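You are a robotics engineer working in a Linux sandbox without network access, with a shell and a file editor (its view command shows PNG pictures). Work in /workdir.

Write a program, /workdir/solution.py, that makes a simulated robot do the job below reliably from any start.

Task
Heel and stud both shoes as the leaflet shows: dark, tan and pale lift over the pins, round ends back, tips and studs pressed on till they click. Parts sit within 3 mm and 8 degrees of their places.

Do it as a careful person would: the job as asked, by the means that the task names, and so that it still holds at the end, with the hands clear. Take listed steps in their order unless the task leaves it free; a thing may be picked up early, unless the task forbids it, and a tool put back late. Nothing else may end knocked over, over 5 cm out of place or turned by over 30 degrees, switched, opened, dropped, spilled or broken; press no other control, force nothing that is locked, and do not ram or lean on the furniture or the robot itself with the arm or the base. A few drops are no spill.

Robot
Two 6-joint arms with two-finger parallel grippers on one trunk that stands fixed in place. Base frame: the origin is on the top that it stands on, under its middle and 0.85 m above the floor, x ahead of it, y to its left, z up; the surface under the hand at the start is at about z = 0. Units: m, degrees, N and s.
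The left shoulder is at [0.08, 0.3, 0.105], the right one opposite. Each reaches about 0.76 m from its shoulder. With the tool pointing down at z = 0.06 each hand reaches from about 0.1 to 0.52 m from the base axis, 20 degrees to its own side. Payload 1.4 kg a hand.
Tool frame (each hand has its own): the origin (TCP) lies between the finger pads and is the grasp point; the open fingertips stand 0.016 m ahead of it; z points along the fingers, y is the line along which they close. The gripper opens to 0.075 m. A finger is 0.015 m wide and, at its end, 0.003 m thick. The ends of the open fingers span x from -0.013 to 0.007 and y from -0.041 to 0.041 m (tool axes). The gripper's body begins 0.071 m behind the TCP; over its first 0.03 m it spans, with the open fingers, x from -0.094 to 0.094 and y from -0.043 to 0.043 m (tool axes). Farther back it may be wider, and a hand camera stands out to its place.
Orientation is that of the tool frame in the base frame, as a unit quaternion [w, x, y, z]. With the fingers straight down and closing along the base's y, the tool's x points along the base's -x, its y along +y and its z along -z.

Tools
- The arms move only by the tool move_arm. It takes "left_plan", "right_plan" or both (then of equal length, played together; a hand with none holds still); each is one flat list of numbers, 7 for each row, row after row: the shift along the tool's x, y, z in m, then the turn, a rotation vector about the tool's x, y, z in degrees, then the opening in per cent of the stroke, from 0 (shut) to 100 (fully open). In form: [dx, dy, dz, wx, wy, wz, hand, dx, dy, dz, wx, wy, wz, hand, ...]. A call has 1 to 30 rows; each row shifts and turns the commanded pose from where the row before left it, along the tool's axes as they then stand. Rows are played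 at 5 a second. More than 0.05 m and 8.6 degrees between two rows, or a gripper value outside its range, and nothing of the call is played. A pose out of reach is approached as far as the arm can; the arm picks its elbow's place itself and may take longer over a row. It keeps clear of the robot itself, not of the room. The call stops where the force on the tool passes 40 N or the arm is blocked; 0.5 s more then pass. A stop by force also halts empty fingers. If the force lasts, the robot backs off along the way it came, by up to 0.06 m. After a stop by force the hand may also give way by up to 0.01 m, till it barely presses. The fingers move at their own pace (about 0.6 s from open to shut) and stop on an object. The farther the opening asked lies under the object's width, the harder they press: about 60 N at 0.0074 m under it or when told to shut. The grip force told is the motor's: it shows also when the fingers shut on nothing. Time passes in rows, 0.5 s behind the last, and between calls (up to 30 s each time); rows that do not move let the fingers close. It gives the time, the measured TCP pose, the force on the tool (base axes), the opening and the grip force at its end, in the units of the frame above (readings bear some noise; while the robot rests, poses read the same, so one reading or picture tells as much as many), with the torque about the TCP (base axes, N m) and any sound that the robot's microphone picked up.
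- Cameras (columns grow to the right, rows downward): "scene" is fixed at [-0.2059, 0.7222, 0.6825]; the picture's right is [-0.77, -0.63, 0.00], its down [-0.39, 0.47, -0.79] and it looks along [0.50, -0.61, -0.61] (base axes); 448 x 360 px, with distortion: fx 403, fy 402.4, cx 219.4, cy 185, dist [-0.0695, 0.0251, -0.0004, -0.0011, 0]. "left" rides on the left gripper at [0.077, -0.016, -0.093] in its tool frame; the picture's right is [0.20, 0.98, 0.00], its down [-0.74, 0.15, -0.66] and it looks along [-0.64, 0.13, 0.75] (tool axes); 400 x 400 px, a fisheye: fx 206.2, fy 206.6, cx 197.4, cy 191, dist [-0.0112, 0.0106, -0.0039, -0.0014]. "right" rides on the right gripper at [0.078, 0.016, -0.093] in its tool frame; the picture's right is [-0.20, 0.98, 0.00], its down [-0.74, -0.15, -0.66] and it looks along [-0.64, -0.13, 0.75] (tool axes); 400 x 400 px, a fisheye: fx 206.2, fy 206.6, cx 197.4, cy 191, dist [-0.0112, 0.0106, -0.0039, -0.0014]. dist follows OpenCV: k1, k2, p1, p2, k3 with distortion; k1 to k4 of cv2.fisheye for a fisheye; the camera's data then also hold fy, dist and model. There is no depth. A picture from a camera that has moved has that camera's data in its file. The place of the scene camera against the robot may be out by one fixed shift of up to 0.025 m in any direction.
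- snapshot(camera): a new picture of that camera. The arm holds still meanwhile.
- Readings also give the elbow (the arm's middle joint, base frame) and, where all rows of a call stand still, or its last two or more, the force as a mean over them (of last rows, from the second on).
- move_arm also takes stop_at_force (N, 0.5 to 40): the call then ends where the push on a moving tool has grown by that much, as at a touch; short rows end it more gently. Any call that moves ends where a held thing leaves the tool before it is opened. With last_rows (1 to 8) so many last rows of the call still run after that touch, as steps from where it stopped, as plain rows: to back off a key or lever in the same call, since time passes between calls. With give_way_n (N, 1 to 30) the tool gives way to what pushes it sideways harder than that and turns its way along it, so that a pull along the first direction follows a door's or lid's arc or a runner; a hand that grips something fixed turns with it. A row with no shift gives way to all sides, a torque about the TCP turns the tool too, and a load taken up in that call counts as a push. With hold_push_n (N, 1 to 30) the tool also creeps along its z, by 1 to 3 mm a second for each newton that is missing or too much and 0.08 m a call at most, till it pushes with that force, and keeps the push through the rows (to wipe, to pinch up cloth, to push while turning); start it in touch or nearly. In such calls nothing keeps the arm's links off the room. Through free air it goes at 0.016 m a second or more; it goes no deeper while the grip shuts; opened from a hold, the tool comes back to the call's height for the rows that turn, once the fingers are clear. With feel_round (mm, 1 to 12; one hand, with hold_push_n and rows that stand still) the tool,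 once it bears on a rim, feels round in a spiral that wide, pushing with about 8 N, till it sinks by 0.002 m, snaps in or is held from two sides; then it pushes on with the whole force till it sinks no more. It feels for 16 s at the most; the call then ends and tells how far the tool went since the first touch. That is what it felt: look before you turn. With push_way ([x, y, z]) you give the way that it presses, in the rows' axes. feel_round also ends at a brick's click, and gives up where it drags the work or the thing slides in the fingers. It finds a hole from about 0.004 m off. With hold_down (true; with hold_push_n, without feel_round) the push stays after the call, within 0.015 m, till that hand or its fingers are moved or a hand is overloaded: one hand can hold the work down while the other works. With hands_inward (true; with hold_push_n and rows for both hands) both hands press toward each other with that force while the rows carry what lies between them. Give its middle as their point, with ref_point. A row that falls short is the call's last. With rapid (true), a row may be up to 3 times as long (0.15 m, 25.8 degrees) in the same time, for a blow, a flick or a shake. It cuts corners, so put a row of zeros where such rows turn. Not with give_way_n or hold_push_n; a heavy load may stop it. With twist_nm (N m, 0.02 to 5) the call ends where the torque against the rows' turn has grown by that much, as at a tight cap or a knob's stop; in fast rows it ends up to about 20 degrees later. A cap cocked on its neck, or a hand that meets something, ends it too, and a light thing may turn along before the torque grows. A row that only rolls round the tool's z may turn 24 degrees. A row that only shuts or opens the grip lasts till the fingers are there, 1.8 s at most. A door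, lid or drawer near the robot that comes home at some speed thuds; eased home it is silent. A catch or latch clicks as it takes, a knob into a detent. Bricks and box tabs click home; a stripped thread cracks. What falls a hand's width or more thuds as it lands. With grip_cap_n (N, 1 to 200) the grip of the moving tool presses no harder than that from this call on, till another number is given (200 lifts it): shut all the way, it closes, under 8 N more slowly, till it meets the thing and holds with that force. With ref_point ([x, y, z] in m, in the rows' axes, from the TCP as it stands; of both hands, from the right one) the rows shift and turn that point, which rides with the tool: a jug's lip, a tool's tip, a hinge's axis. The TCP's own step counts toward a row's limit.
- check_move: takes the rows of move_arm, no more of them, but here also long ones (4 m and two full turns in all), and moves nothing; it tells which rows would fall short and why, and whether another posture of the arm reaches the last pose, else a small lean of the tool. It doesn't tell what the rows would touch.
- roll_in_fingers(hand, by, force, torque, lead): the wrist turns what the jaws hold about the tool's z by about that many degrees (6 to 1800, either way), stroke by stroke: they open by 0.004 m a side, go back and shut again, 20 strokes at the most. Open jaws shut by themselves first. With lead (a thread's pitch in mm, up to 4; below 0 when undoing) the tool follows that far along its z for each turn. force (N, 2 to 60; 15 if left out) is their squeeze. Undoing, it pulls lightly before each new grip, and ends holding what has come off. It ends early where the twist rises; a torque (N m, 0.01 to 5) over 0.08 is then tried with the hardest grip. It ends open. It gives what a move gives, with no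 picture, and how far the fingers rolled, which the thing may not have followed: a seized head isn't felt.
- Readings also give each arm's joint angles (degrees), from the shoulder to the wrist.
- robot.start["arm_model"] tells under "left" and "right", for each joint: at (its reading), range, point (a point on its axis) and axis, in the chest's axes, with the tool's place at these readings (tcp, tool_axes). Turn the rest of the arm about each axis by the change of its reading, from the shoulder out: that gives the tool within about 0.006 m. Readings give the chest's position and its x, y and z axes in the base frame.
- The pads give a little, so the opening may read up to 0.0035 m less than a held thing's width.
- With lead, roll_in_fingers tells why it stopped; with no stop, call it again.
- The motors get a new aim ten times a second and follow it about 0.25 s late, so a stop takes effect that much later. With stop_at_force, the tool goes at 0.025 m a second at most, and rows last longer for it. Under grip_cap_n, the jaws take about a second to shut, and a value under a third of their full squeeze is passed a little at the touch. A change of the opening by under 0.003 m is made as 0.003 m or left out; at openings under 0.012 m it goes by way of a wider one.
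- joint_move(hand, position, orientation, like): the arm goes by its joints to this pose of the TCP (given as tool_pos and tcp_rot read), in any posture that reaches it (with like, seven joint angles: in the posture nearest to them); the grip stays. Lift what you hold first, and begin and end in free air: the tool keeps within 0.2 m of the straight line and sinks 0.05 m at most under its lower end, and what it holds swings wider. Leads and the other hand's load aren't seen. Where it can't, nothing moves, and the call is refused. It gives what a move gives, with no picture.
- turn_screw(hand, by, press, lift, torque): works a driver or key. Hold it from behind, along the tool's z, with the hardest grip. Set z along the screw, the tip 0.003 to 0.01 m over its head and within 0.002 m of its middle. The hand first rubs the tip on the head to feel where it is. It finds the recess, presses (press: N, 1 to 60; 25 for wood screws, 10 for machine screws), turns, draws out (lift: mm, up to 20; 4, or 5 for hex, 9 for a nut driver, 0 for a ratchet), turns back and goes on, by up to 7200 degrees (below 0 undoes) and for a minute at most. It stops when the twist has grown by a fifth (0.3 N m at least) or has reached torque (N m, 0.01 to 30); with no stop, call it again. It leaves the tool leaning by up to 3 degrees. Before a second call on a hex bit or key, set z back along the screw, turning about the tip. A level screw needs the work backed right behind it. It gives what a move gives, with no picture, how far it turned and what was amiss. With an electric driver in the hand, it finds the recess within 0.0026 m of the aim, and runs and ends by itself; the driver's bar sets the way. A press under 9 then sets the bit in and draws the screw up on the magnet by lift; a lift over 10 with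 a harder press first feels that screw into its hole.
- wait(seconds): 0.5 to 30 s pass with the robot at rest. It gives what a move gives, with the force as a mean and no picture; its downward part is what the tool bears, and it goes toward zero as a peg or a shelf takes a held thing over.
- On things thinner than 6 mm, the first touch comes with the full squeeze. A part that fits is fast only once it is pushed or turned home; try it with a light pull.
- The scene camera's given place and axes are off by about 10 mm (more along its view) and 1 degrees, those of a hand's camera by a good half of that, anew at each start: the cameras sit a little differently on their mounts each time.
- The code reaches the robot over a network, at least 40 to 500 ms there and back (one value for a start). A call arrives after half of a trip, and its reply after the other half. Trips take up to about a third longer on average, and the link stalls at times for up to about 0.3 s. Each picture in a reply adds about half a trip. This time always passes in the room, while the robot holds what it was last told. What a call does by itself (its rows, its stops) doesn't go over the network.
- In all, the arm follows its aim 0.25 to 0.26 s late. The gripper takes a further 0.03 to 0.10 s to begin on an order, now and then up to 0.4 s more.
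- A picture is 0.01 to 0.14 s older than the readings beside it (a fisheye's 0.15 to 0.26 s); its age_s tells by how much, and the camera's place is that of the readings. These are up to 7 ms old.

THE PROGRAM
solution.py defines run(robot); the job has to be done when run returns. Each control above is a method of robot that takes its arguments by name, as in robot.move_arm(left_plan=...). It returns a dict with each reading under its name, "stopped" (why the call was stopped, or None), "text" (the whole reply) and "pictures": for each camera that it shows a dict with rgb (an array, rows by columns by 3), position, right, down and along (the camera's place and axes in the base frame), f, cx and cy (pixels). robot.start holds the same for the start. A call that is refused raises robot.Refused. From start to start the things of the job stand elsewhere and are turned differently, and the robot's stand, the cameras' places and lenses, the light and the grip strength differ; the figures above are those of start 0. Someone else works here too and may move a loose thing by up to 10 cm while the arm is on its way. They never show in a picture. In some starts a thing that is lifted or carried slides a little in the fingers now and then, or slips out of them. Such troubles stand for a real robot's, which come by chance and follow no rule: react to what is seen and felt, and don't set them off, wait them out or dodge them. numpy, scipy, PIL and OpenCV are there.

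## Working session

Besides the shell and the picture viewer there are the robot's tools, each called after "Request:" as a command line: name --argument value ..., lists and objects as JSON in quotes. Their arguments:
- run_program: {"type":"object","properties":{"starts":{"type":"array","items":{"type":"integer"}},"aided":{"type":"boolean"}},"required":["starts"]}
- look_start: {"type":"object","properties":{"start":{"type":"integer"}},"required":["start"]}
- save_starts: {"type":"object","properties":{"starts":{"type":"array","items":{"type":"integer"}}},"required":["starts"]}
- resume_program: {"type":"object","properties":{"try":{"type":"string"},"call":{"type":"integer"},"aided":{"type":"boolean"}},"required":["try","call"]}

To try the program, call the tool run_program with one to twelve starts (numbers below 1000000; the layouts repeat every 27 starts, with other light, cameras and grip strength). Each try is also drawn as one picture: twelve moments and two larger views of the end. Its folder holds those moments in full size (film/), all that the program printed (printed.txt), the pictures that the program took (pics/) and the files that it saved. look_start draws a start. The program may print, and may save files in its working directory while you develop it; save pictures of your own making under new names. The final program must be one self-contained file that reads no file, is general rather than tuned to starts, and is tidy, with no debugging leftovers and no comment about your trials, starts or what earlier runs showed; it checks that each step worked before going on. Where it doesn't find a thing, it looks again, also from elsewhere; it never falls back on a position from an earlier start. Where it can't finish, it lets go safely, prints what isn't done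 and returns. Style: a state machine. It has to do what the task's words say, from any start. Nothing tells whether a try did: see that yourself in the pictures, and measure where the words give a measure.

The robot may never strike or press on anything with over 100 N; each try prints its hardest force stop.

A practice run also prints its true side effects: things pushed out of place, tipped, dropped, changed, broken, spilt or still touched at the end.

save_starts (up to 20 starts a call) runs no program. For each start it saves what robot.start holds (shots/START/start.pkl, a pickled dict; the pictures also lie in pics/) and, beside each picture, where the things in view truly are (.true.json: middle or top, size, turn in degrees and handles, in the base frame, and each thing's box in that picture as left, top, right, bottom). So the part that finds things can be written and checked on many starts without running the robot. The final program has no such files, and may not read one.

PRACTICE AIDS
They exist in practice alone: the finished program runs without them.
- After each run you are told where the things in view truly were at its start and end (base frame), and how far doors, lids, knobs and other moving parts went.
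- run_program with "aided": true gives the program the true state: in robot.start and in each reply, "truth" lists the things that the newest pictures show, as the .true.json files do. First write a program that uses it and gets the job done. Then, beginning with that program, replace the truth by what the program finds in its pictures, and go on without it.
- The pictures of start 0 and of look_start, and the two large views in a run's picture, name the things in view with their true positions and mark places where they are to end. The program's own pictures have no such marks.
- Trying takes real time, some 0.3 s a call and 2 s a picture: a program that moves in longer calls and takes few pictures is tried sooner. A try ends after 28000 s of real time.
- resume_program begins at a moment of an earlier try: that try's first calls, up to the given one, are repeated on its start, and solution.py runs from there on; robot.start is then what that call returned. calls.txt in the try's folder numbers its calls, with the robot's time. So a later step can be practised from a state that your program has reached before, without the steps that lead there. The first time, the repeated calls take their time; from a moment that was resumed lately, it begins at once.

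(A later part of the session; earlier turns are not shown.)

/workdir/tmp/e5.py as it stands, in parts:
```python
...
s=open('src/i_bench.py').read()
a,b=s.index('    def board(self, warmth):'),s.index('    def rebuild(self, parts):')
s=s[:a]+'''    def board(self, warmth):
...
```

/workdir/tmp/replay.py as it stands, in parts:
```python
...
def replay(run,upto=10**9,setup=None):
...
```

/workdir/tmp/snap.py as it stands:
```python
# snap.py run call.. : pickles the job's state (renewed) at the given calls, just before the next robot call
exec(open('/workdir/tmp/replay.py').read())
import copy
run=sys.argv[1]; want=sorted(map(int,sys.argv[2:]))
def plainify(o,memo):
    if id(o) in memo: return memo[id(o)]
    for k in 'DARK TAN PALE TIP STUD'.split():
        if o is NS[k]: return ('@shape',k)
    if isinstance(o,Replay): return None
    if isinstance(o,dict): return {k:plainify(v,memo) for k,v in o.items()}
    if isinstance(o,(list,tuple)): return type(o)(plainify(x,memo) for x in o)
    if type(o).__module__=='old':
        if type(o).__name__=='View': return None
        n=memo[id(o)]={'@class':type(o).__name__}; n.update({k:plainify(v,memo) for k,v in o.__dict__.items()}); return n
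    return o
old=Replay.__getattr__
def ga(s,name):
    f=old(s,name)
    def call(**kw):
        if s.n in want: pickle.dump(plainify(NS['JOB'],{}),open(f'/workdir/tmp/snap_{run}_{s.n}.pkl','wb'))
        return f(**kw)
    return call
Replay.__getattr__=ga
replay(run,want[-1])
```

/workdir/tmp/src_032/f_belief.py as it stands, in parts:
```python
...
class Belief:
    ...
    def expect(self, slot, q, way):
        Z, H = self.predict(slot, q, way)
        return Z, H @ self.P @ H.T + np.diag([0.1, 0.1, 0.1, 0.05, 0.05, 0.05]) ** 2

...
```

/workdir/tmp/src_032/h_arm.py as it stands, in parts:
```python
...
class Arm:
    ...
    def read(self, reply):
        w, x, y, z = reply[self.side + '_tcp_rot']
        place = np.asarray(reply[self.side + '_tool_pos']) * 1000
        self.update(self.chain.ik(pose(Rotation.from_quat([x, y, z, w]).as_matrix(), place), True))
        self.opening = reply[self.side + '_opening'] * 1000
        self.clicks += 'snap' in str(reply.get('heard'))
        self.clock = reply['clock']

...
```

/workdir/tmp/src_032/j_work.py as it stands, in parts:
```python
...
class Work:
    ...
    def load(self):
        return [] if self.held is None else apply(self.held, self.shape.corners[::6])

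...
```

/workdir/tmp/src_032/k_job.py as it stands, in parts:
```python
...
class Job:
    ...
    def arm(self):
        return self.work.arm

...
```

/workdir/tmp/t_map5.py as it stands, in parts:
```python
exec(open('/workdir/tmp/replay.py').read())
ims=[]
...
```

```bash
cd /workdir && cat > tmp/mont.py <<'EOF'
import sys,cv2,numpy as np,glob
run=sys.argv[1]; s=float(sys.argv[2]); cols=int(sys.argv[3]); ims=[]
for n in sys.argv[4:]:
    f=glob.glob('runs/%s/pics/%03d_*.png'%(run,int(n)))[0]
    im=cv2.resize(cv2.imread(f),(int(400*s),int(400*s)),interpolation=cv2.INTER_CUBIC if s>=1 else cv2.INTER_AREA)
    cv2.putText(im,n,(3,14),0,0.5,(0,255,255),1); ims.append(im)
while len(ims)%cols: ims.append(ims[0]*0)
cv2.imwrite('tmp/a.png',np.vstack([np.hstack(ims[i:i+cols]) for i in range(0,len(ims),cols)]))
EOF
python3 tmp/mont.py 032_start115 1.2 3 371 373 375 388 574 579; cat tmp/replay.py
```

```text
# job=replay(run,call): replays a recorded run with the run's own source; NS holds that source's names; setup(NS) may patch it
exec(open('/workdir/tmp/c.py').read())
import os
class End(BaseException): pass
def unstrip(r):
    r=dict(r)
    if r.get('pictures'): r['pictures']={k:dict(p,rgb=cv2.imdecode(p['rgb'],-1)) for k,p in r['pictures'].items()}
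    return r
class Replay:
    class Refused(Exception): pass
    def __init__(s,run,upto): s.log=pickle.load(open(run+'/log.pkl','rb')); s.start=unstrip(s.log[0][2]); s.n=0; s.upto=upto; s.truth=s.start.get('truth') or []; s.clock=0
    def __getattr__(s,name):
        def call(**kw):
            if s.n+1>min(s.upto,len(s.log)-1): raise End()
            s.n+=1
            if s.log[s.n][0]!=name: print('diverged at',s.n,name,s.log[s.n][0]); raise End()
            r=s.log[s.n][2]
            if isinstance(r,str): raise s.Refused(r)
            s.truth=r.get('truth') or s.truth
            return unstrip(r)
        return call
def replay(run,upto=10**9,setup=None):
    global NS
    run=run if '/' in run else '/workdir/runs/'+run
    src=open(run+'/solution.py').read(); NS={'__name__':'old'}
    exec(compile(src.split('# ======== practice hook')[0],'old.py','exec'),NS)
    if 'def SETUP' in src: exec(src[src.index('def SETUP'):],NS)
    if setup: setup(NS)
    job=NS['JOB']=NS['Job'](Replay(run,upto))
    try: NS.get('SETUP',id)(job); job.run()
    except End: pass
    except Exception as e: print('crash',repr(e))
    return job
def renew(o,memo=None):
    """Turn objects of the run's source into objects of the present one."""
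    memo={} if memo is None else memo
    if id(o) in memo: return memo[id(o)]
    for k in 'DARK TAN PALE TIP STUD'.split():
        if o is NS[k]: return globals()[k]
    if isinstance(o,(list,tuple)): return type(o)(renew(x,memo) for x in o)
    if isinstance(o,Exception): return o
    if type(o).__module__=='old':
        n=memo[id(o)]=object.__new__(globals()[type(o).__name__]); n.__dict__.update({k:renew(v,memo) for k,v in o.__dict__.items()}); return n
    return o
def why(b,T,opening,but,floor=-1):
    q=b.arm.belief.joints(T)
    if q is None: return print('  unreachable')
    g=b.gaps(q,opening,but,floor=floor); c,r=Hand.balls(opening,b.arm.chain.sign); print('  q',q,'cost %.0f'%b.cost(T,opening,but,floor))
    for k in np.argsort(g)[:3]:
        if g[k]>0: break
        if k<len(c):
            p=apply(T,c[k:k+1]); print('  ball',c[k],'at',p[0],'gap %.1f'%g[k],'things %.1f'%b.distance(p,but)[0],'beside',b.ground.beside(p)[:,0])
        else: print('  extra',k-len(c),g[k])
def map_picture(b,name='tmp/a.png',scale=1.5):
    f=b.ground.fields; im=np.zeros(f.shape[1:]+(3,),np.uint8); im[:]=(90,140,190)
    for k,c in enumerate([(230,230,230),(0,200,255),(255,120,0),(0,0,255),(200,0,200)]): im[f[k]<0]=c
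    if b.ground.press is not None: im[b.ground.from_press(b.ground.points.reshape(-1,3)).reshape(f.shape[1:])<0]=(0,120,0)
    for p in b.parts: cv2.polylines(im,[b.ground.cells(apply(p.T,p.shape.rim))[:,::-1].astype(np.int32)],True,(0,0,0))
    im=im[::-1,::-1][60:400]; im=cv2.resize(im[:,30:380] if b.arm.chain.sign>0 else im[:,380:730],None,fx=scale,fy=scale,interpolation=0)
    if name: cv2.imwrite('/workdir/'+name,im)
    return im
def harvest(run):
    """Records of every look: picture call, final pose, state, held part and truth in the arm's frame."""
    recs=[]
    def setup(N):
        look=N['Arm'].look
        def close():
            if recs and 'pose' not in recs[-1]:
                r=recs[-1]; job=N['JOB']; w=job.work; v=r.pop('view'); J=w.belief.thing(Belief.JACK)
                r.update(pose=v.pose,free=np.packbits(v.free),mount=w.belief.mount(),J=J,held=w.held,tool=w.arm.tool,shape=w.part and w.part.shape.name,T=w.part and w.part.T,todo=len(job.todo),side=w.arm.side,opening=w.arm.opening)
        def new(s,*a):
            close(); v=look(s,*a); f=sys._getframe(1); names=[]
            while f: names.append(f.f_code.co_name); f=f.f_back
            recs.append(dict(run=run,n=s.robot.n,view=v,by=names[0],state=names[names.index('run')-1],truth=s.robot.truth,pic=s.robot.log[s.robot.n][2]['pictures'][s.side])); return v
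        N['Arm'].look=new
        play=N['Arm'].play
        N['Arm'].play=lambda s,*a,**k:(close(),play(s,*a,**k))[1]
    replay(run,setup=setup); recs=[r for r in recs if 'pose' in r]
    pickle.dump(recs,open(f'/workdir/runs/{run}/looks.pkl','wb')); return recs
def looks(*runs):
    out=[]
    for run in runs:
        f=f'/workdir/runs/{run}/looks.pkl'; out+=pickle.load(open(f,'rb')) if os.path.exists(f) else harvest(run)
    return out
def view_of(r):
    v=View(dict(r['pic'],rgb=cv2.imdecode(r['pic']['rgb'],-1))); v.pose=r['pose']; v.free=np.unpackbits(r['free']).reshape(v.free.shape)>0; return v
def truths(r,word=''):
    G=r['J']@inv(jack_true(int(r['run'].split('start')[1])))
    return [(x['name'],apply(G,np.array(x['centre'])*1000),x['tilt'],x['yaw']+90+bearing(G[:3,0])) for x in r['truth'] if word in x['name']]
def snap(run,n):
    """Job state saved by tmp/snap.py, as objects of the present source."""
    memo={}
    def back(o):
        if id(o) in memo: return memo[id(o)]
        if isinstance(o,tuple) and len(o)==2 and isinstance(o[0],str) and o[0]=='@shape': return globals()[o[1]]
        if isinstance(o,dict) and '@class' in o:
            x=memo[id(o)]=object.__new__(globals()[o['@class']]); x.__dict__.update({k:back(v) for k,v in o.items() if k!='@class'}); return x
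        if isinstance(o,dict): return {k:back(v) for k,v in o.items()}
        if isinstance(o,(list,tuple)): return type(o)(back(x) for x in o)
        return o
    return back(pickle.load(open(f'/workdir/tmp/snap_{run}_{n}.pkl','rb')))Traceback (most recent call last):
  File "/workdir/tmp/mont.py", line 4, in <module>
    f=glob.glob('runs/%s/pics/%03d_*.png'%(run,int(n)))[0]
      ~~~~~~~~~~~~~~~~~~~~~~~~~~~~~~~~~~~~~~~~~~~~~~~~~^^^
IndexError: list index out of range
```

```bash
cd /workdir && cat > tmp/mont.py <<'EOF'
import sys,cv2,numpy as np,pickle
run=sys.argv[1]; s=float(sys.argv[2]); cols=int(sys.argv[3]); ims=[]
log=pickle.load(open('runs/%s/log.pkl'%run,'rb'))
for n in sys.argv[4:]:
    p=list(log[int(n)][2]['pictures'].values())[0]
    im=cv2.resize(cv2.imdecode(p['rgb'],-1)[:,:,::-1],(int(400*s),int(400*s)),interpolation=cv2.INTER_CUBIC if s>=1 else cv2.INTER_AREA).copy()
    cv2.putText(im,n,(3,14),0,0.5,(0,255,255),1); ims.append(im)
while len(ims)%cols: ims.append(ims[0]*0)
cv2.imwrite('tmp/a.png',np.vstack([np.hstack(ims[i:i+cols]) for i in range(0,len(ims),cols)]))
EOF
python3 tmp/mont.py 032_start115 1.2 3 371 373 375 388 574 579
```

```text
(no output)
```

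View /workdir/tmp/a.png

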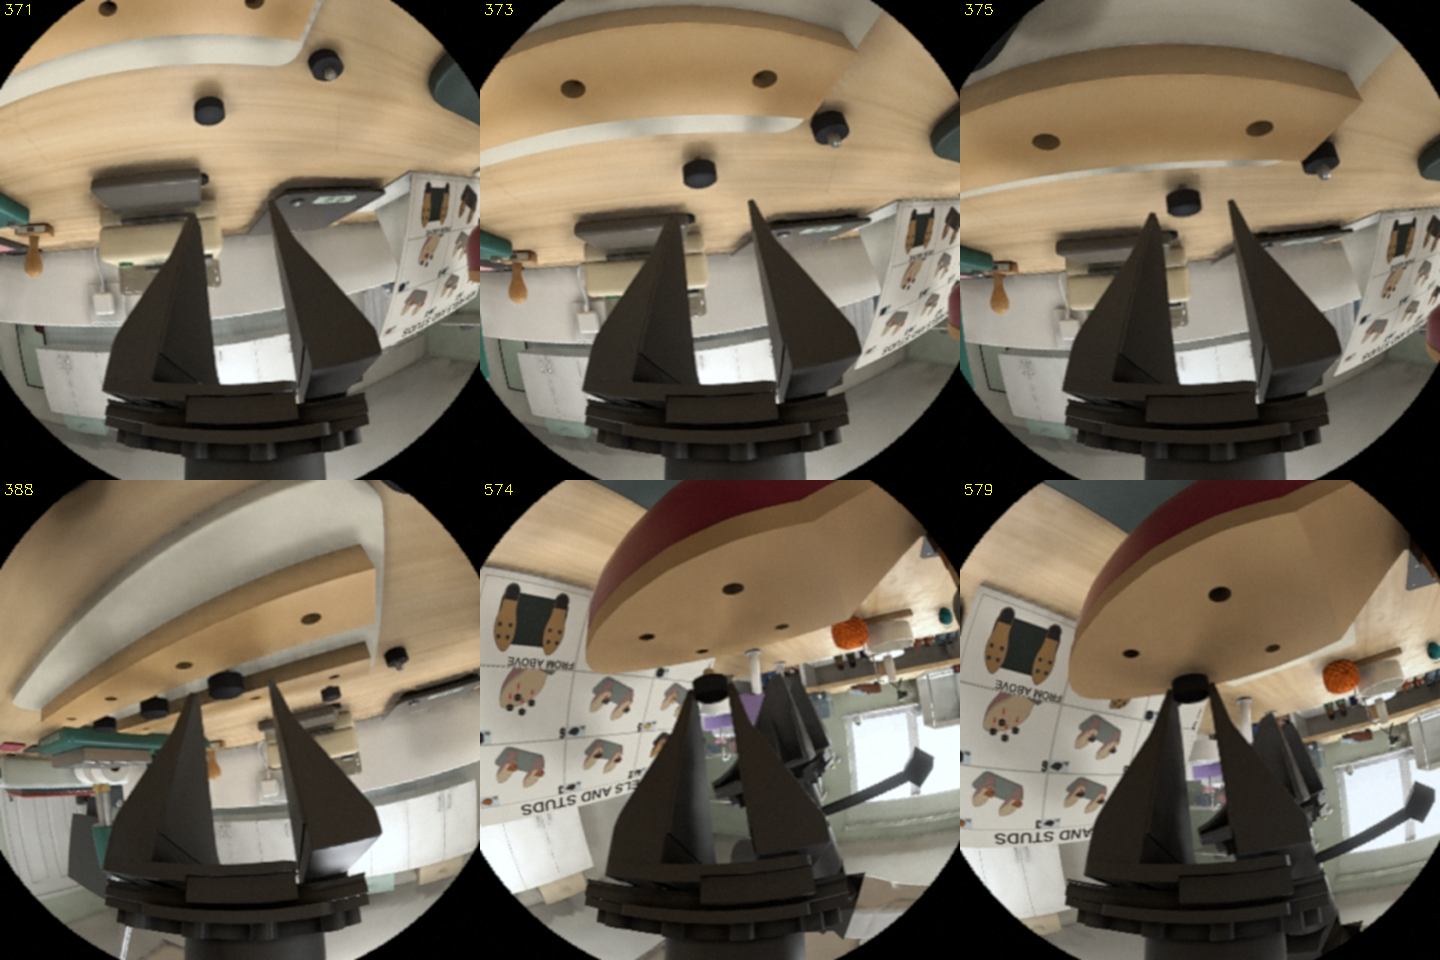

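```bash
cd /workdir && cat src/e_align.py && sed -n 1,161p src/d_shapes.py | grep -n "class Fingers" && sed -n '/class Fingers/,$p' src/d_shapes.py
```

```text
# ---------------------------------------------------------------------------- fitting a shape to a picture

def marks(view, shape, Z):
    """Edge points of a shape at pose Z (camera frame), with their pixels and outward picture normals."""
    points, tangents, outward = shape.edges(inv(Z)[:3, 3])
    points = apply(Z, points)
    px = view.project(points)
    along = unit(view.project(points + 0.1 * tangents @ Z[:3, :3].T) - px)
    normals = along[:, ::-1] * [1, -1]
    normals *= np.sign(((view.project(points + 0.1 * unit(outward) @ Z[:3, :3].T) - px) * normals).sum(1))[:, None]
    seen = view.within(px)
    return points[seen], px[seen], normals[seen]


def pixel_motion(view, points, origin):
    """How the pixels of points move with each of the six motions of their body (n, 2, 6)."""
    px = view.project(points)
    shift = np.stack([(view.project(points + 0.05 * axis) - px) / 0.05 for axis in np.eye(3)], -1)
    return np.concatenate([shift, np.cross((points - origin)[:, None], shift) * RAD], -1)


def edge_score(view, shape, px, normals, width):
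    """Mean strength of the edges at these pixels, for any number of leading axes."""
    inner, outer = (view.sample(px + side * width * normals, how=cv2.INTER_LINEAR) for side in (-1, 1))
    return np.clip(shape.contrast(inner, outer, inner, outer) / view.light, 0, 0.25).mean(-1)


class Sighting:
    """A shape fitted to a picture, from a guess Z of its pose in the camera's frame with a covariance.

    Z is then the fitted pose, `information` and `pull` are what the picture alone says about it,
    and `share` is the part of the expected marks that were found.
    """
    EDGE_NOISE = 0.45
    NUISANCE = np.array([0.3, 0.15, 0.15])

    def __init__(self, view, shape, Z, covariance):
        self.view, self.shape, self.Z = view, shape, Z
        self.share = self.count = self.holes = self.surprise = 0
        points, px, normals = marks(view, shape, Z)
        d, reach = self.shift(points, px, normals, covariance) if len(points) >= 6 else (np.zeros(6), 4)
        prior = np.zeros((9, 9))
        prior[:6, :6], prior[6:, 6:] = np.linalg.inv(covariance), np.diag(self.NUISANCE ** -2.0)
        state = np.r_[d, 0, 0, 0]
        for reach in [*np.geomspace(reach, 2, 2 + int(reach / 2)), 2]:
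            self.Z = moved(Z, state[:6])
            J, offsets, noise, expected = self.match(np.round(2 * reach) / 2)
            if len(J) < 5:
                return
            step = np.r_[np.zeros(6), state[6:]]
            tolerance = 1.5 * (noise + 0.3 * (reach - 2)) + shape.HOLE_REACH * (J[:, 6] == 0)
            for _ in range(4):
                weights = 1 / noise ** 2 / (1 + ((offsets - J @ step) / tolerance) ** 2)
                H, g = J.T @ (J * weights[:, None]), J.T @ (weights * offsets)
                step = np.linalg.solve(H + prior, g - prior[:, :6] @ state[:6])
            state = np.r_[state[:6] + step[:6], step[6:]]
        blend = H[:6, 6:] @ np.linalg.inv(H[6:, 6:] + prior[6:, 6:])
        self.information = H[:6, :6] - blend @ H[6:, :6]
        self.pull = g[:6] - blend @ g[6:] - self.information @ step[:6]
        self.Z = moved(Z, state[:6])
        self.covariance = np.linalg.inv(self.information + prior[:6, :6])
        self.surprise = np.sqrt(state[:6] @ prior[:6, :6] @ state[:6])
        close = np.abs(offsets - J @ step) < 1.7 * noise
        self.count, self.share = close.sum(), close.sum() / expected
        self.holes = close[len(J) - 2 * self.holes:].reshape(-1, 2).all(1).sum()

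    def shift(self, points, px, normals, covariance):
        """First motion, from the picture shift that suits the edges best, and the reach left to search."""
        motion = pixel_motion(self.view, points, self.Z[:3, 3])
        common = motion.mean(0)
        spread = common @ covariance @ common.T + np.eye(2)
        span = min(3 * np.sqrt(np.linalg.eigvalsh(spread)[-1]), 60)
        pace = max(1.0, span / 12)
        ticks = np.arange(-int(span / pace), int(span / pace) + 1) * pace
        shifts = np.stack(np.meshgrid(ticks, ticks), -1).reshape(-1, 2)
        few = slice(None, None, len(px) // 60 + 1)
        score = edge_score(self.view, self.shape, px[few] + shifts[:, None], normals[few], max(1.5, pace))
        score *= 1 - 0.02 * ((shifts @ np.linalg.inv(spread)) * shifts).sum(1)
        gain = covariance @ common.T @ np.linalg.inv(spread)
        across = np.einsum('ni,nij->nj', normals, motion)
        left = ((across @ (covariance - gain @ common @ covariance)) * across).sum(1)
        return gain @ shifts[score.argmax()], np.clip(2 * np.sqrt(left.mean()) + pace, 3, 10)

    def match(self, reach):
        """Rows of the linear fit for the marks found within reach, and how many were expected."""
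        view, Z = self.view, self.Z
        points, px, normals = marks(view, self.shape, Z)
        offsets, strength = view.edges(px, normals, reach, self.shape.contrast)
        spots = [(rim, view.spot(view.project(rim), reach + self.shape.HOLE_REACH))
                 for rim in apply(Z, np.reshape(self.shape.holes(inv(Z)[:3, 3]), (-1, len(CIRCLE), 3)))]
        spots = [(rim, offset) for rim, offset in spots if offset is not None]
        found, expected, self.holes = strength > 0, len(points) + 2 * len(spots), len(spots)
        if spots and reach > 2:  # a lift's lower edge is easily taken for the upper one beside it
            found &= apply(inv(Z), points)[:, 2] > 0
        crowding = np.clip(2.5 / np.median(length(np.diff(px, axis=0))), 1, 4) if len(px) > 1 else 1
        noise = self.EDGE_NOISE * np.sqrt(crowding * (1 + (0.08 / strength[found]) ** 2))
        points, normals, offsets, swell = points[found], normals[found], offsets[found], np.ones(found.sum())
        for rim, offset in spots:
            blur = 0.2 + self.shape.HOLE_NOISE * view.focal[0] / length(rim[0])
            points, normals = np.vstack([points, rim.mean(0), rim.mean(0)]), np.vstack([normals, np.eye(2)])
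            offsets, noise, swell = np.r_[offsets, offset], np.r_[noise, blur, blur], np.r_[swell, 0, 0]
        J = np.einsum('ni,nij->nj', normals, pixel_motion(view, points, Z[:3, 3]))
        return np.c_[J, swell, normals], offsets, noise, expected
23:class Fingers:
class Fingers:
    """The hand's own fingers, which show how its camera is mounted."""
    HOLE_NOISE = HOLE_REACH = 0
    contrast = staticmethod(brighter_outside)

    def __init__(self, opening):
        points, tangents = along_line(Hand.EDGE + Y * opening / 2, 2.5)
        self.back = np.tile(points[:, 0] < -3, 2)
        outward = points - [-5, opening / 2 + 3, -15]
        self.points, self.tangents, self.outward = (np.vstack([a, a * [1, -1, 1]]) for a in (points, tangents, outward))

    def edges(self, eye):
        seen = ~self.back | ((self.points[:, 1] - eye[1]) * np.sign(self.points[:, 1]) > 8)
        return self.points[seen], self.tangents[seen], self.outward[seen]

    def holes(self, eye):
        return []


class Prism:
    """A part with upright sides.  Its origin is at half height, between its holes if it has any."""
    HOLE_NOISE, HOLE_REACH, BEVEL = 0.25, 5, 0.33

    def __init__(self, name, outline, height, spacing, bores=()):
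        self.name, self.height = name, height
        rim, self.tangents = along_line(np.vstack([outline, outline[:1]]), spacing)
        self.normals = np.cross(self.tangents, UP)
        self.rim = rim - self.BEVEL * self.normals
        self.low, self.high = outline.min(0), outline.max(0)
        self.middle = (self.low + self.high) / 2
        self.radius = length(outline - self.middle).max()
        self.corners = np.vstack([outline + UP * height / 2, outline - UP * height / 2])
        self.bores = [np.array([x, 0, height / 2]) + 2.75 * CIRCLE for x in bores]

    def edges(self, eye):
        facing = ((eye - self.rim) * self.normals).sum(1) > 0
        points, tangents = [], []
        for side in (1, -1):
            seen = facing != (side * eye[2] > self.height / 2)
            points.append(self.rim[seen] + side * UP * (self.height / 2 - self.BEVEL))
            tangents.append(self.tangents[seen])
        if abs(unit(eye)[2]) < 0.85:
            for ends in (np.argmin, np.argmax):
                sideways = (self.corners @ unit(np.cross(UP, eye))) / length(self.corners - eye)
                points.append(self.corners[ends(sideways)] * [1, 1, 0] + np.outer([-0.2, 0.2], UP * self.height))
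                tangents.append([UP, UP])
        points = np.vstack(points)
        return points, np.vstack(tangents), points - self.middle

    def holes(self, eye):
        return self.bores if unit(eye)[2] > 0.3 else []

    def contrast(self, inner, outer, far_inner, far_outer):
        if self in (TAN, PALE):
            step = outer - inner
            return np.abs(step.mean(-1)) + 1.5 * length(step - step.mean(-1, keepdims=True))
        return 0.75 * (tint(outer) - tint(inner)) * np.clip(4 - 5 * tint(far_inner) / (tint(far_outer) + 1), 0, 1)


def heel_shape(name, radius, height, bores=(-11.5, 11.5)):
    """Round at the back, flat toward +x."""
    arc = compass(np.linspace(90, 270, 25)) * radius
    return Prism(name, np.vstack([arc, [[28, -radius, 0], [28, radius, 0]]]) - 0.2 * X, height, 4.0, bores)


HEELS = DARK, TAN, PALE, TIP = (heel_shape('dark lift', 28.85, 10), heel_shape('tan lift', 27, 10),
                                heel_shape('pale lift', 25, 10), heel_shape('tip', 23, 8.5, ()))
STUD = Prism('stud', 9 * compass(np.arange(0, 360, 7.5)), 9, 2.3)
STEM_END = np.array([0, 0, -11.5])


class Jack:
    """The two shoes on their jack, toes toward +x, origin on the table, with what is already fitted."""
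    HOLE_NOISE, HOLE_REACH = 0.15, 0
    SPAN, SOLE, SEAT, PINS, PIN_TOP = 99.85, 135.15, 105.0, -87.0, 140.0
    BASE = np.array([[-91, -136, -20], [91, 136, 12]])
    HOLES = np.array([[x, side * y, 135.15] for side in (1, -1) for x, y in ((67, 18), (25, 21))])
    SEAM = np.array([
        [-117.6, 0, 97.5], [-116, 6.5, 97.5], [-113.1, 12.3, 97.5], [-109.4, 17.4, 97.3], [-104.7, 21.5, 97.3],
        [-99.6, 25, 97.4], [-93.7, 27.1, 97.5], [-87.4, 28.6, 97.5], [-80, 28.9, 97.5], [-72, 29, 97.5],
        [-64, 28.2, 97.5], [-55, 27.4, 97.4], [-48.1, 27.3, 101.2], [-40.1, 27, 106.2], [-24, 29.4, 115.6],
        [-16, 31.4, 120.2], [-4.4, 34.7, 127.4], [8, 37.7, 127.4], [15.9, 39.2, 127.3], [31.9, 41.4, 127.4],
        [48.3, 41.5, 127.4], [56.4, 40.9, 127.4], [73, 38.5, 127.4], [89.9, 33.3, 127.3], [98.7, 29.6, 127.4],
        [108, 23.3, 127.0], [116.3, 15, 127.0], [120.6, 8.5, 127.1], [122.5, 0, 127.3]])

    def __init__(self):
        points, tangents = along_line(self.SEAM, 5.0)
        halves = [(points * [1, side, 1] + Y * shoe * self.SPAN, tangents * [side, 1, side])
                  for shoe in (1, -1) for side in (1, -1)]
        self.points, self.tangents = (np.vstack(a) for a in zip(*halves))
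        self.normals = unit(np.cross(UP, self.tangents))
        self.fitted = []

    def places(self):
        """Shape and pose of each part, in the leaflet's order."""
        order = []
        for level, shape in enumerate(HEELS):
            z = self.SEAT + 10 * level + 5
            order += [(shape, pose(p=[self.PINS, shoe * self.SPAN, z])) for shoe in (1, -1)]
        for shoe in (1, -1):
            order += [(STUD, pose(p=hole + Y * shoe * self.SPAN + 5 * UP)) for hole in self.HOLES]
        return order

    def distance(self, points, fitted=True):
        """Rough distance of points from the jack, negative inside it."""
        x, z = points[..., 0], points[..., 2]
        y = np.abs(np.abs(points[..., 1]) - self.SPAN)
        along, width, height = self.SEAM.T
        beside = np.hypot(x - np.clip(x, -88, 85), y) - np.interp(np.clip(x, -88, 85), along, width) - 1
        excess = np.stack([beside, z - np.interp(x, along, height) - 8, 45 - z], -1)
        distance = length(np.maximum(excess, 0)) + np.minimum(excess.max(-1), 0)
        folded = np.stack([x, y, z], -1)
        solids = [box_distance(points, *self.BASE), column_distance(folded, [-70, 0], 16, 60),
                  box_distance(folded, [self.PINS - 14, -2.5, 90], [self.PINS + 14, 2.5, self.PIN_TOP])]
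        for shape, T in self.fitted if fitted else ():
            solids.append(column_distance(points, T[:3, 3], shape.high[1], T[2, 3] + shape.height / 2))
        return np.minimum(distance, np.min(solids, 0))

    def hides(self, points, eye, skip):
        """Whether the jack stands between the eye and each point, farther than `skip` from the point."""
        ways = eye - points
        steps = np.linspace(0, 1, 14)[:, None, None] * (length(ways)[:, None] - skip) + skip
        return (self.distance(points + unit(ways) * steps, False) < 0).any(0)

    def edges(self, eye):
        seen = (unit(eye - self.points) * self.normals).sum(1) > 0.22
        seen[seen] = ~self.hides(self.points[seen], eye, 30)
        return self.points[seen], self.tangents[seen], np.tile(UP, (seen.sum(), 1))

    def holes(self, eye):
        centres = [hole + Y * shoe * self.SPAN for shoe in (1, -1) for hole in self.HOLES]
        return [c + 3.1 * CIRCLE for c in centres if unit(eye - c)[2] > 0.1 and length(eye - c) < 330
                and all(length(c - T[:3, 3]) > 10 for _, T in self.fitted)]

    @staticmethod
    def contrast(inner, outer, far_inner, far_outer):
        red = np.clip((redness(far_inner) - 0.24) / 0.08, 0, 1)
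        tan = np.clip((0.36 - redness(far_outer)) / 0.08, 0, 1) * (redness(far_outer) > 0.05)
        return (outer[..., 1] - inner[..., 1]) * red * tan
```

```bash
cd /workdir && cat > tmp/t_f1.py <<'EOF'
exec(open('/workdir/tmp/replay.py').read())
np.set_printoptions(precision=2,suppress=True,linewidth=200)
def setup(N):
    W=N['Work']; s0=W.sight
    def sight(s,slot,shape,view,share):
        if slot is None:
            fit=N['Sighting'](view,shape,*s.belief.expect(slot,s.arm.q,s.arm.way))
            print('fingers',s.arm.side,s.arm.robot.n,'share %.2f count %d surprise %.1f'%(fit.share,fit.count,fit.surprise))
        r=s0(s,slot,shape,view,share)
        if slot is None or (s.arm.side=='right' and slot.start==42): print('  ',s.arm.robot.n,r,'mount',s.belief.x[36:42],np.sqrt(np.diag(s.belief.P)[36:42]))
        return r
    W.sight=sight
job=replay('032_start115',610,setup)
EOF
time python3 tmp/t_f1.py
```

```text
fingers left 1 share 0.00 count 0 surprise 0.0
   1 False mount [0. 0. 0. 0. 0. 0.] [4.  4.  6.  0.5 0.5 0.5]
fingers right 338 share 0.00 count 0 surprise 0.0
   338 False mount [0. 0. 0. 0. 0. 0.] [4.  4.  6.  0.5 0.5 0.5]
   342 False mount [0. 0. 0. 0. 0. 0.] [4.  4.  6.  0.5 0.5 0.5]
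   342 False mount [0. 0. 0. 0. 0. 0.] [4.  4.  6.  0.5 0.5 0.5]
   342 False mount [0. 0. 0. 0. 0. 0.] [4.  4.  6.  0.5 0.5 0.5]
   342 False mount [0. 0. 0. 0. 0. 0.] [4.  4.  6.  0.5 0.5 0.5]
   346 True mount [ 0.11  0.66 -3.29 -0.44  0.14  0.17] [3.93 3.59 5.54 0.47 0.49 0.49]
   350 True mount [ 6.7  -1.63 -1.94 -0.55  0.62  0.36] [1.87 3.42 2.61 0.28 0.45 0.47]
   354 True mount [ 5.69 -2.63  3.41 -0.95  0.14 -0.03] [1.62 3.29 1.86 0.25 0.37 0.4 ]
   572 False mount [ 5.33 -2.55  7.98 -0.93  0.24  0.12] [1.4  2.27 1.29 0.2  0.36 0.38]
   572 True mount [ 4.74 -3.71  8.63 -0.88  0.3   0.18] [1.37 2.19 1.26 0.2  0.35 0.38]
   574 True mount [ 4.61 -4.34  8.97 -0.83  0.29  0.19] [1.36 2.16 1.25 0.19 0.34 0.38]
   579 True mount [ 5.04 -2.76  9.17 -0.85  0.24  0.16] [1.35 2.06 1.23 0.19 0.34 0.37]
   585 True mount [ 4.33 -5.14 10.17 -0.85  0.26  0.22] [1.32 1.89 1.18 0.18 0.34 0.37]
   589 True mount [ 4.42 -4.79 10.15 -0.86  0.26  0.22] [1.31 1.84 1.17 0.18 0.34 0.37]
   597 True mount [ 4.37 -4.88 10.2  -0.87  0.25  0.22] [1.31 1.83 1.17 0.18 0.34 0.37]
   601 True mount [ 4.08 -4.66 10.23 -0.87  0.28  0.23] [1.27 1.82 1.11 0.17 0.33 0.37]
   605 True mount [ 3.55 -4.91 11.26 -0.75  0.26  0.17] [1.21 1.8  1.05 0.16 0.33 0.37]
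   610 True mount [ 3.34 -5.26 11.36 -0.72  0.3   0.21] [1.19 1.72 1.02 0.16 0.33 0.37]
real	1m36.243s
user	1m31.446s
sys	0m5.456s
```

```bash
cd /workdir && cat src/h_arm.py; sed -n 1,22p src/d_shapes.py; sed -n '/class View/,/def edges/p' src/c_view.py
```

```text
# ---------------------------------------------------------------------------- moving an arm

class Stopped(Exception):
    """A move ended before its last row."""

    @property
    def struck(self):
        return 'force' in str(self) or 'blocked' in str(self)

    @property
    def short(self):
        return str(self) == 'fell short'


class Arm:
    """One arm with its camera.  The joints are soft, so aims lead the wanted readings by their friction."""
    LAG, LAG_PER_LOAD = np.array([[0.22, 0.19, 0.15, 0.36, 0.26, 0.27], [0, 0.08, 0.1, 0.26, 1.2, 0]])
    GIVE = 1 / np.array([64, 64, 64, 8, 8, 8]) / RAD
    ROW_SHIFT, ROW_TURN = 45.0, 8.2

    def __init__(self, robot, side):
        self.robot, self.side = robot, side
        self.chain = Chain(side)
        self.belief = Belief(self.chain)
        self.friction = np.ones(6)
        self.q, self.way = None, np.zeros(6)
        self.grip, self.clicks = Hand.STROKE, 0
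        self.read(robot.start)
        told = (inv(self.chain.fk(self.q)) @ View(robot.start['pictures'][side]).read)[:3, 3]
        if length(told - self.chain.camera[:3, 3]) > 2.5:
            self.chain.camera[:3, 3] = told
        self.aim, self.trail = self.q.copy(), [self.q.copy()]

    @property
    def tool(self):
        return self.belief.tool(self.q, self.way)

    @property
    def camera(self):
        return self.tool @ self.belief.mount()

    def read(self, reply):
        w, x, y, z = reply[self.side + '_tcp_rot']
        place = np.asarray(reply[self.side + '_tool_pos']) * 1000
        self.update(self.chain.ik(pose(Rotation.from_quat([x, y, z, w]).as_matrix(), place), True))
        self.opening = reply[self.side + '_opening'] * 1000
        self.clicks += 'snap' in str(reply.get('heard'))
        self.clock = reply['clock']

    def update(self, q):
        if self.q is not None:
            travel = np.where(np.abs(q - self.q) > 0.1, q - self.q, 0)
            self.way = np.clip(self.way + travel / 0.17, -1, 1)
            self.belief.wander(travel)
        self.q = q

    def look(self):
        """Take a picture, and another if the arm had not yet come to rest."""
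        for _ in range(3):
            view, before = View(self.robot.snapshot(camera=self.side)['pictures'][self.side]), self.q
            self.update(self.chain.ik(view.read @ inv(self.chain.camera), True))
            if np.abs(self.q - before).max() < 0.6:
                break
        view.pose = self.camera
        for finger in Hand.fingers(self.opening):
            view.free &= ~view.cover(apply(inv(self.belief.mount()), finger), 2)
        return view

    def plan(self, aims):
        poses = [self.chain.fk(q) for q in aims]
        steps = [inv(before) @ after for before, after in zip(poses, poses[1:])]
        return [float(value) for step in steps
                for value in (*step[:3, 3] / 1000, *rotvec(step[:3, :3]), 100 * self.grip / Hand.STROKE)]

    def play(self, aims, grip=None, **options):
        """Command these joint angles, one a row, and an opening in mm."""
        self.grip = self.grip if grip is None else float(np.clip(grip, 0, Hand.STROKE))
        aims = self.ramp([self.aim, *aims], self.ROW_SHIFT + 4, self.ROW_TURN + 0.3)
        for first in range(0, len(aims), 30):
            rows = [self.aim, *aims[first:first + 30]]
            reply = self.robot.move_arm(**{self.side + '_plan': self.plan(rows)}, **options)
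            self.read(reply)
            short = 'out of reach' in reply['text']
            done = np.argmin(length(np.array(rows) - self.q)) if reply['stopped'] or short else len(rows)
            self.aim = self.q.copy() if reply['stopped'] or short else rows[-1]
            self.trail = self.trail[-90:] + rows[1:done]
            if short and not reply['stopped']:
                self.anchor()
            if reply['stopped'] or short and len(rows) > 2:
                raise Stopped(reply['stopped'] or 'fell short')

    def retreat(self, far):
        """Go back along the way that the arm came, till the tool is this far from here."""
        here, back = self.chain.fk(self.q)[:3, 3], [self.aim]
        while self.trail and length(self.chain.fk(back[-1])[:3, 3] - here) < far:
            back.append(self.trail.pop())
        trail = list(self.trail)
        try:
            self.play(back)
        finally:
            self.trail = trail

    def ramp(self, corners, shift=ROW_SHIFT, turn=ROW_TURN):
        """Joint angles that lead through the corners in steps no longer than given, without the first."""
        rows = []
        for a, b in zip(corners, corners[1:]):
            count = 1
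            while True:
                poses = [self.chain.fk(q) for q in np.linspace(a, b, count + 1)]
                steps = np.array([difference(T, S) for S, T in zip(poses, poses[1:])])
                excess = max(length(steps[:, :3]).max() / shift, length(steps[:, 3:]).max() / turn)
                if excess <= 1:
                    break
                count = max(count + 1, int(count * excess))
            rows += list(np.linspace(a, b, count + 1)[1:])
        return rows

    def usual_lag(self, q):
        return self.LAG + self.LAG_PER_LOAD * np.abs(self.chain.weight(q))

    def leading(self, path):
        """The aims that make the readings follow a path of joint angles, and the way that each joint turns last."""
        last, way, lead, aims = self.q, self.way, self.aim - self.q, []
        least, spare = self.friction * self.usual_lag(path[-1]), 0.6 * (np.abs(path[-1] - self.q).max() < 2.5)
        lag = np.clip(lead, [-least - spare, least], [-least, least + spare])
        for q in path:
            turning = np.abs(q - last) > 0.12
            way = np.where(turning, np.sign(q - last), way)
            last = np.where(turning, q, last)
            lead = np.where(turning, np.where(way > 0, lag[1], lag[0]), lead)
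            aims.append(last + lead - self.belief.x[Belief.PLAY] * way * (last != self.q))
        return aims, way

    def follow(self, path, grip=None):
        """Go along a path of joint angles, come to rest at its end, and learn the joints' friction from that."""
        start, (aims, way) = self.q, self.leading(path)
        self.play(aims + aims[-1:], grip)
        seen = np.clip(way * (self.aim - self.q) / self.usual_lag(path[-1]), 0.2, 1.9)
        self.friction += 0.1 * (seen - self.friction) * ((path[-1] - start) * way > 1)
        self.way = way

    def line(self, T, pace, start=None):
        """Joint angles along the straight way to the true tool pose T."""
        start = self.tool if start is None else start
        d = difference(T, start)
        count = int(max(length(d[:3]) / pace, length(d[3:]) / 7)) + 1
        path = [self.belief.joints(moved(start, d * (k + 1) / count)) for k in range(count)]
        return [np.clip(q, Chain.LOW + 2, Chain.HIGH - 2) for q in path if q is not None] or [self.q]

    def steer(self, T, pace=12.0, grip=None):
        self.follow(self.line(T, pace), grip)

    def anchor(self):
        """Tie the commanded pose, which drifts from call to call, to the aim again."""
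        T, before = self.chain.fk(self.aim), self.q
        x, y, z, w = Rotation.from_matrix(T[:3, :3]).as_quat()
        with suppress(self.robot.Refused):
            self.read(self.robot.joint_move(hand=self.side, position=(T[:3, 3] / 1000).tolist(),
                                            orientation=[w, x, y, z]))
        if np.abs(self.q - before).max() > 0.6:
            self.read(self.robot.wait(seconds=0.5))

    def objection(self, aims):
        """What the robot says about playing these aims."""
        try:
            return self.robot.check_move(**{self.side + '_plan': self.plan([self.aim, *aims])})['text']
        except self.robot.Refused:
            return ''

    def passes(self, path):
        """Whether the robot would let the arm follow a path of joint angles."""
        aims, pace = self.leading(path)[0], (len(path) + 29) // 30
        return 'fall short' not in self.objection(aims[::-pace][::-1])

    def allows(self, poses):
        """Whether the robot would let the tool pass through these true poses, once it is at the first."""
        path = [self.belief.joints(T) for T in poses]
        if any(q is None for q in path):
            return False
        text = self.objection([*np.linspace(self.aim, path[0], 4)[1:], *path[1:]])
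        return not any(f'row {row}:' in text for row in range(3, 3 + len(poses)))

    def pushing(self, q, at, force):
        """The aim that makes the tool point `at` push with a force while the joints stand at q."""
        return q + self.GIVE * self.chain.torques(q, at, force)

    def rise(self, height, pace=15.0, grip=None):
        """Go up or down.  An arm that is nearly stretched draws in as it rises."""
        inward = unit((self.chain.base - self.tool[:3, 3]) * [1, 1, 0])
        for share in (0, 0.25, 0.5):
            T = shifted(self.tool, height * UP + share * max(height, 0) * inward)
            q = self.belief.joints(T)
            if q is not None and q[2] > 33:
                break
        self.steer(T, pace, grip)

    def wobble(self, at, down, around):
        """Bear down on the tool point `at` while a sideways force goes round, swelling and fading."""
        forces = [around * min(1, (k + 1) / 4, (12 - k) / 4) * compass(72 * k) - down * UP for k in range(13)]
        self.play([self.pushing(self.q, at, force) for force in forces])

    def press(self, at, most):
        """Press down on the tool point `at`, harder and harder till a click is heard, and ease off."""
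        q, clicks = self.q.copy(), self.clicks
        try:
            for force in np.linspace(most / 2, most, 3):
                self.play(self.ramp([self.aim, self.pushing(q, at, -force * UP)], 15, 4))
                if self.clicks > clicks:
                    break
        except Stopped:
            return
        self.play(self.ramp([self.aim, self.pushing(q, at, -2 * UP)], 25, 6))

    def fingers(self, opening, **options):
        self.play([self.aim], opening, **options)


# ---------------------------------------------------------------------------- shapes
# A shape gives the edge points (with their tangents and a direction toward their outer side) and the
# rims of the holes that an eye at a given place sees, and says how its edges stand out in a picture.

CIRCLE = compass(np.arange(0, 360, 30))


def along_line(nodes, spacing):
    """Evenly spread points of a polyline, with their tangents."""
    run = np.r_[0, np.cumsum(length(np.diff(nodes, axis=0)))]
    count = int(run[-1] / spacing)
    places = (np.arange(count) + 0.5) * run[-1] / count
    before, points, after = (np.stack([np.interp(places + d, run, c) for c in nodes.T], -1) for d in (-0.5, 0, 0.5))
    return points, unit(after - before)


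def brighter_outside(inner, outer, far_inner, far_outer):
    return (outer - inner).mean(-1)


class View:
    """One picture of a hand camera.  `read` is the camera's pose as told, `pose` as estimated."""
    LAST_ROW = 250

    def __init__(self, picture):
        self.focal = np.array([picture['f'], picture['fy']])
        self.centre = np.array([picture['cx'], picture['cy']])
        self.lens = np.asarray(picture['dist'], float)
        axes = np.array([picture['right'], picture['down'], picture['along']]).T
        self.read = self.pose = pose(nearest_rotation(axes), np.asarray(picture['position']) * 1000)
        self.colour = cv2.GaussianBlur(np.asarray(picture['rgb'], np.float32), (0, 0), 0.6)
        self.grey = self.colour.mean(2)
        rows, columns = np.indices(self.grey.shape)
        self.open = ((np.hypot(columns - self.centre[0], rows - self.centre[1]) < self.focal[0] * 1.03)
                     & (rows > 3) & (rows < self.LAST_ROW) & (columns > 3) & (columns < columns.max() - 3))
        self.light = np.percentile(self.grey[self.open], 75)
        self.free = self.open.copy()

    def bend(self, a):
        s, k = a * a, self.lens
        return a * (1 + s * (k[0] + s * (k[1] + s * (k[2] + s * k[3]))))

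    def project(self, points):
        """Pixels of points given in the camera's frame."""
        r = np.hypot(points[..., 0], points[..., 1]) + 1e-9
        a = np.arctan2(r, points[..., 2])
        bent = self.bend(np.minimum(a, 1.45)) + np.maximum(a - 1.45, 0)
        return points[..., :2] * (bent / r)[..., None] * self.focal + self.centre

    def pixels(self, points):
        return self.project(apply(inv(self.pose), points))

    def sample(self, px, image=None, how=cv2.INTER_CUBIC):
        image = self.colour if image is None else image
        flat = np.asarray(px, np.float32).reshape(-1, 2)
        if not len(flat):
            return np.zeros(px.shape[:-1] + image.shape[2:], image.dtype)
        grid = np.resize(flat, (len(flat) // 1024 + 1, 1024, 2))
        values = cv2.remap(image, grid, None, how).reshape(grid.size // 2, -1)
        return values[:len(flat)].reshape(px.shape[:-1] + image.shape[2:])

    def within(self, px):
        return self.sample(px, self.free.view(np.uint8), cv2.INTER_NEAREST) > 0

    def at(self, points):
        """Colours at points of the room, and whether the picture shows them."""
        px = self.pixels(points)
        return self.sample(px), self.within(px)

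    def cover(self, points, margin):
        """Mask of what a convex body with these points (camera frame) hides."""
        mask = np.zeros(self.grey.shape, np.uint8)
        hull = cv2.convexHull(self.project(points).round().astype(np.int32))
        cv2.fillConvexPoly(mask, hull, 1)
        cv2.polylines(mask, [hull], True, 1, 2 * margin + 1)
        return mask > 0

    def edges(self, px, normals, reach, contrast):
```

```bash
cd /workdir && grep -n "Fingers(" runs/0{20,24,26,28,30,31,32}_start*/solution.py | awk -F: '{print substr($1,6,3), $3,$4}' | sort | uniq -c; grep -n "def look" -A12 $(ls -d runs/028_start* | head -1)/solution.py
```

```text
      2 020         work.sight(None, Fingers(arm.opening), arm.look(), 0.5) 
     12 024         work.sight(None, Fingers(arm.opening), arm.look(), 0.5) 
      1 026         work.sight(None, Fingers(arm.opening), arm.look(), 0.5) 
     12 028             work.sight(None, Fingers(arm.opening), arm.look(), 0.5) 
     12 030             work.sight(None, Fingers(arm.opening), arm.look(), 0.5) 
     12 031             work.sight(None, Fingers(arm.opening), arm.look(), 0.5) 
     12 032             work.sight(None, Fingers(arm.opening), arm.look(), 0.5) 
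984:    def look(self):
985-        """Take a picture, and another if the arm had not yet come to rest."""
986-        for _ in range(3):
987-            view, before = View(self.robot.snapshot(camera=self.side)['pictures'][self.side]), self.q
988-            self.update(self.chain.ik(view.read @ inv(self.chain.camera), True))
989-            if np.abs(self.q - before).max() < 0.6:
990-                break
991-        view.pose = self.camera
992-        for finger in Hand.fingers(self.opening):
993-            view.free &= ~view.cover(apply(inv(self.belief.mount()), finger), 2)
994-        return view
995-
996-    def plan(self, aims):
```

```bash
cd /workdir && ls runs/*/looks.pkl | wc -l; ls runs/*/looks.pkl | cut -d/ -f2 | tr '\n' ' '; cat tmp/c.py | head -30; sed -n '/class Hand/,$p' src/b_chain.py
```

```text
38
021_start0 021_start1 021_start2 021_start24 021_start3 021_start4 021_start5 021_start6 022_start4 022_start6 023_start10 023_start11 023_start12 023_start14 023_start2 023_start7 023_start8 023_start9 024_start13 024_start15 024_start16 024_start17 024_start18 024_start19 024_start27 024_start28 024_start29 024_start30 024_start32 024_start36 027_start18 027_start23 028_start4 030_start10 030_start55 030_start57 030_start59 030_start67 import sys,pickle,json,glob,time
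for f in sorted(glob.glob('/workdir/src/*.py')): exec(compile(open(f).read(),f,'exec'))
np.set_printoptions(precision=2,suppress=True,linewidth=190)
def pics(run): return [e for e in pickle.load(open(run+'/log.pkl','rb')) if e['kind']=='pic']
def draw(v,items,s=2,crop=(0,0,400,250),text=''):
    x0,y0,x1,y1=crop; im=cv2.resize(np.clip(v.colour[y0:y1,x0:x1,::-1],0,255).astype(np.uint8),None,fx=s,fy=s,interpolation=cv2.INTER_CUBIC)
    for px,c in items:
        for p in px: cv2.circle(im,tuple(((p-[x0,y0]+.5)*s-.5).round().astype(int).tolist()),0 if s<3 else 1,c,-1)
    cv2.putText(im,text,(2,11),0,.4,(0,255,255),1); return im
def sheet(ims,cols,name='tmp/a.png'):
    ims=list(ims)
    while len(ims)%cols: ims.append(ims[0]*0)
    cv2.imwrite('/workdir/'+name,np.vstack([np.hstack(ims[i:i+cols]) for i in range(0,len(ims),cols)]))
def jack_true(st):
    TJ=[x for x in json.load(open(f'/workdir/shots/{st%27}/pics/000_scene.true.json'))['things'] if 'jack' in x['name']][0]
    return pose(rot(UP*(TJ['yaw']+90)),[TJ['centre'][0]*1000,TJ['centre'][1]*1000,0])
def view_of(e):
    v=View(e['pic']); v.pose=e['pose']; ch=Chain(e['side']); M=ch.camera@moved(pose(),e['x'][Belief.MOUNT])
    for f in Hand.fingers(e['opening']): v.free&=~v.cover(apply(inv(M),f),2)
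    return v
class Hand:
    """The gripper's form in the tool frame."""
    STROKE, TIP = 75.0, 15.7
    CORNERS = np.array([[7, 0, TIP], [-3.3, 0, TIP]])
    EDGE = np.array([[-38.3, 0, -29.3], [-29.6, 0, -17.3], [-21.5, 0, -5.3], [-12.3, 0, 6.7], [-3.3, 0, 15.7],
                     [7, 1.1, 15.7], [7, 3.3, 6.7], [7, 4.9, -3.3], [7, 6.7, -13.3], [7, 10.7, -23.3],
                     [7, 14.8, -33.3], [7, 19, -43.3]])
    ROOT = np.array([[7, 27, -60], [7, 0, -60], [-35, 27, -60], [-35, 13, -32], [-15, 6, -8], [-70, 0, -52],
                     [-70, 27, -60]])
    BODY = np.array([[x, y, z] for x in (8, -46, -98) for y in (-43, 0, 43) for z in (-62, -100)], float)

    @classmethod
    def fingers(cls, opening):
        finger = np.vstack([cls.EDGE, cls.ROOT]) + Y * opening / 2
        return np.array([finger, finger * [1, -1, 1]])

    @classmethod
    def balls(cls, opening, sign):
        """Centres and radii of balls that outline the hand with its camera and the room it wants."""
        centres = np.vstack([*cls.fingers(opening), cls.BODY, [[45, -8 * sign, -105], [85, -18 * sign, -103]]])
        return centres, np.clip(4.5 - 0.12 * centres[:, 2], 2.5, 10) + np.r_[np.zeros(len(centres) - 2), 10, 16]

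    @classmethod
    def pinch(cls, lean, depth):
        """The tool point that takes a part's middle when the lower finger corner is `depth` under it."""
        x = np.interp(lean, [-30, 0, 20, 35, 45], [-2, 1, 1.5, 4.4, 5])
        corner = ((cls.CORNERS[:, 0] - x) * np.sin(lean * RAD)).max()
        return np.array([x, 0, cls.TIP - (depth - corner) / np.cos(lean * RAD)])
```

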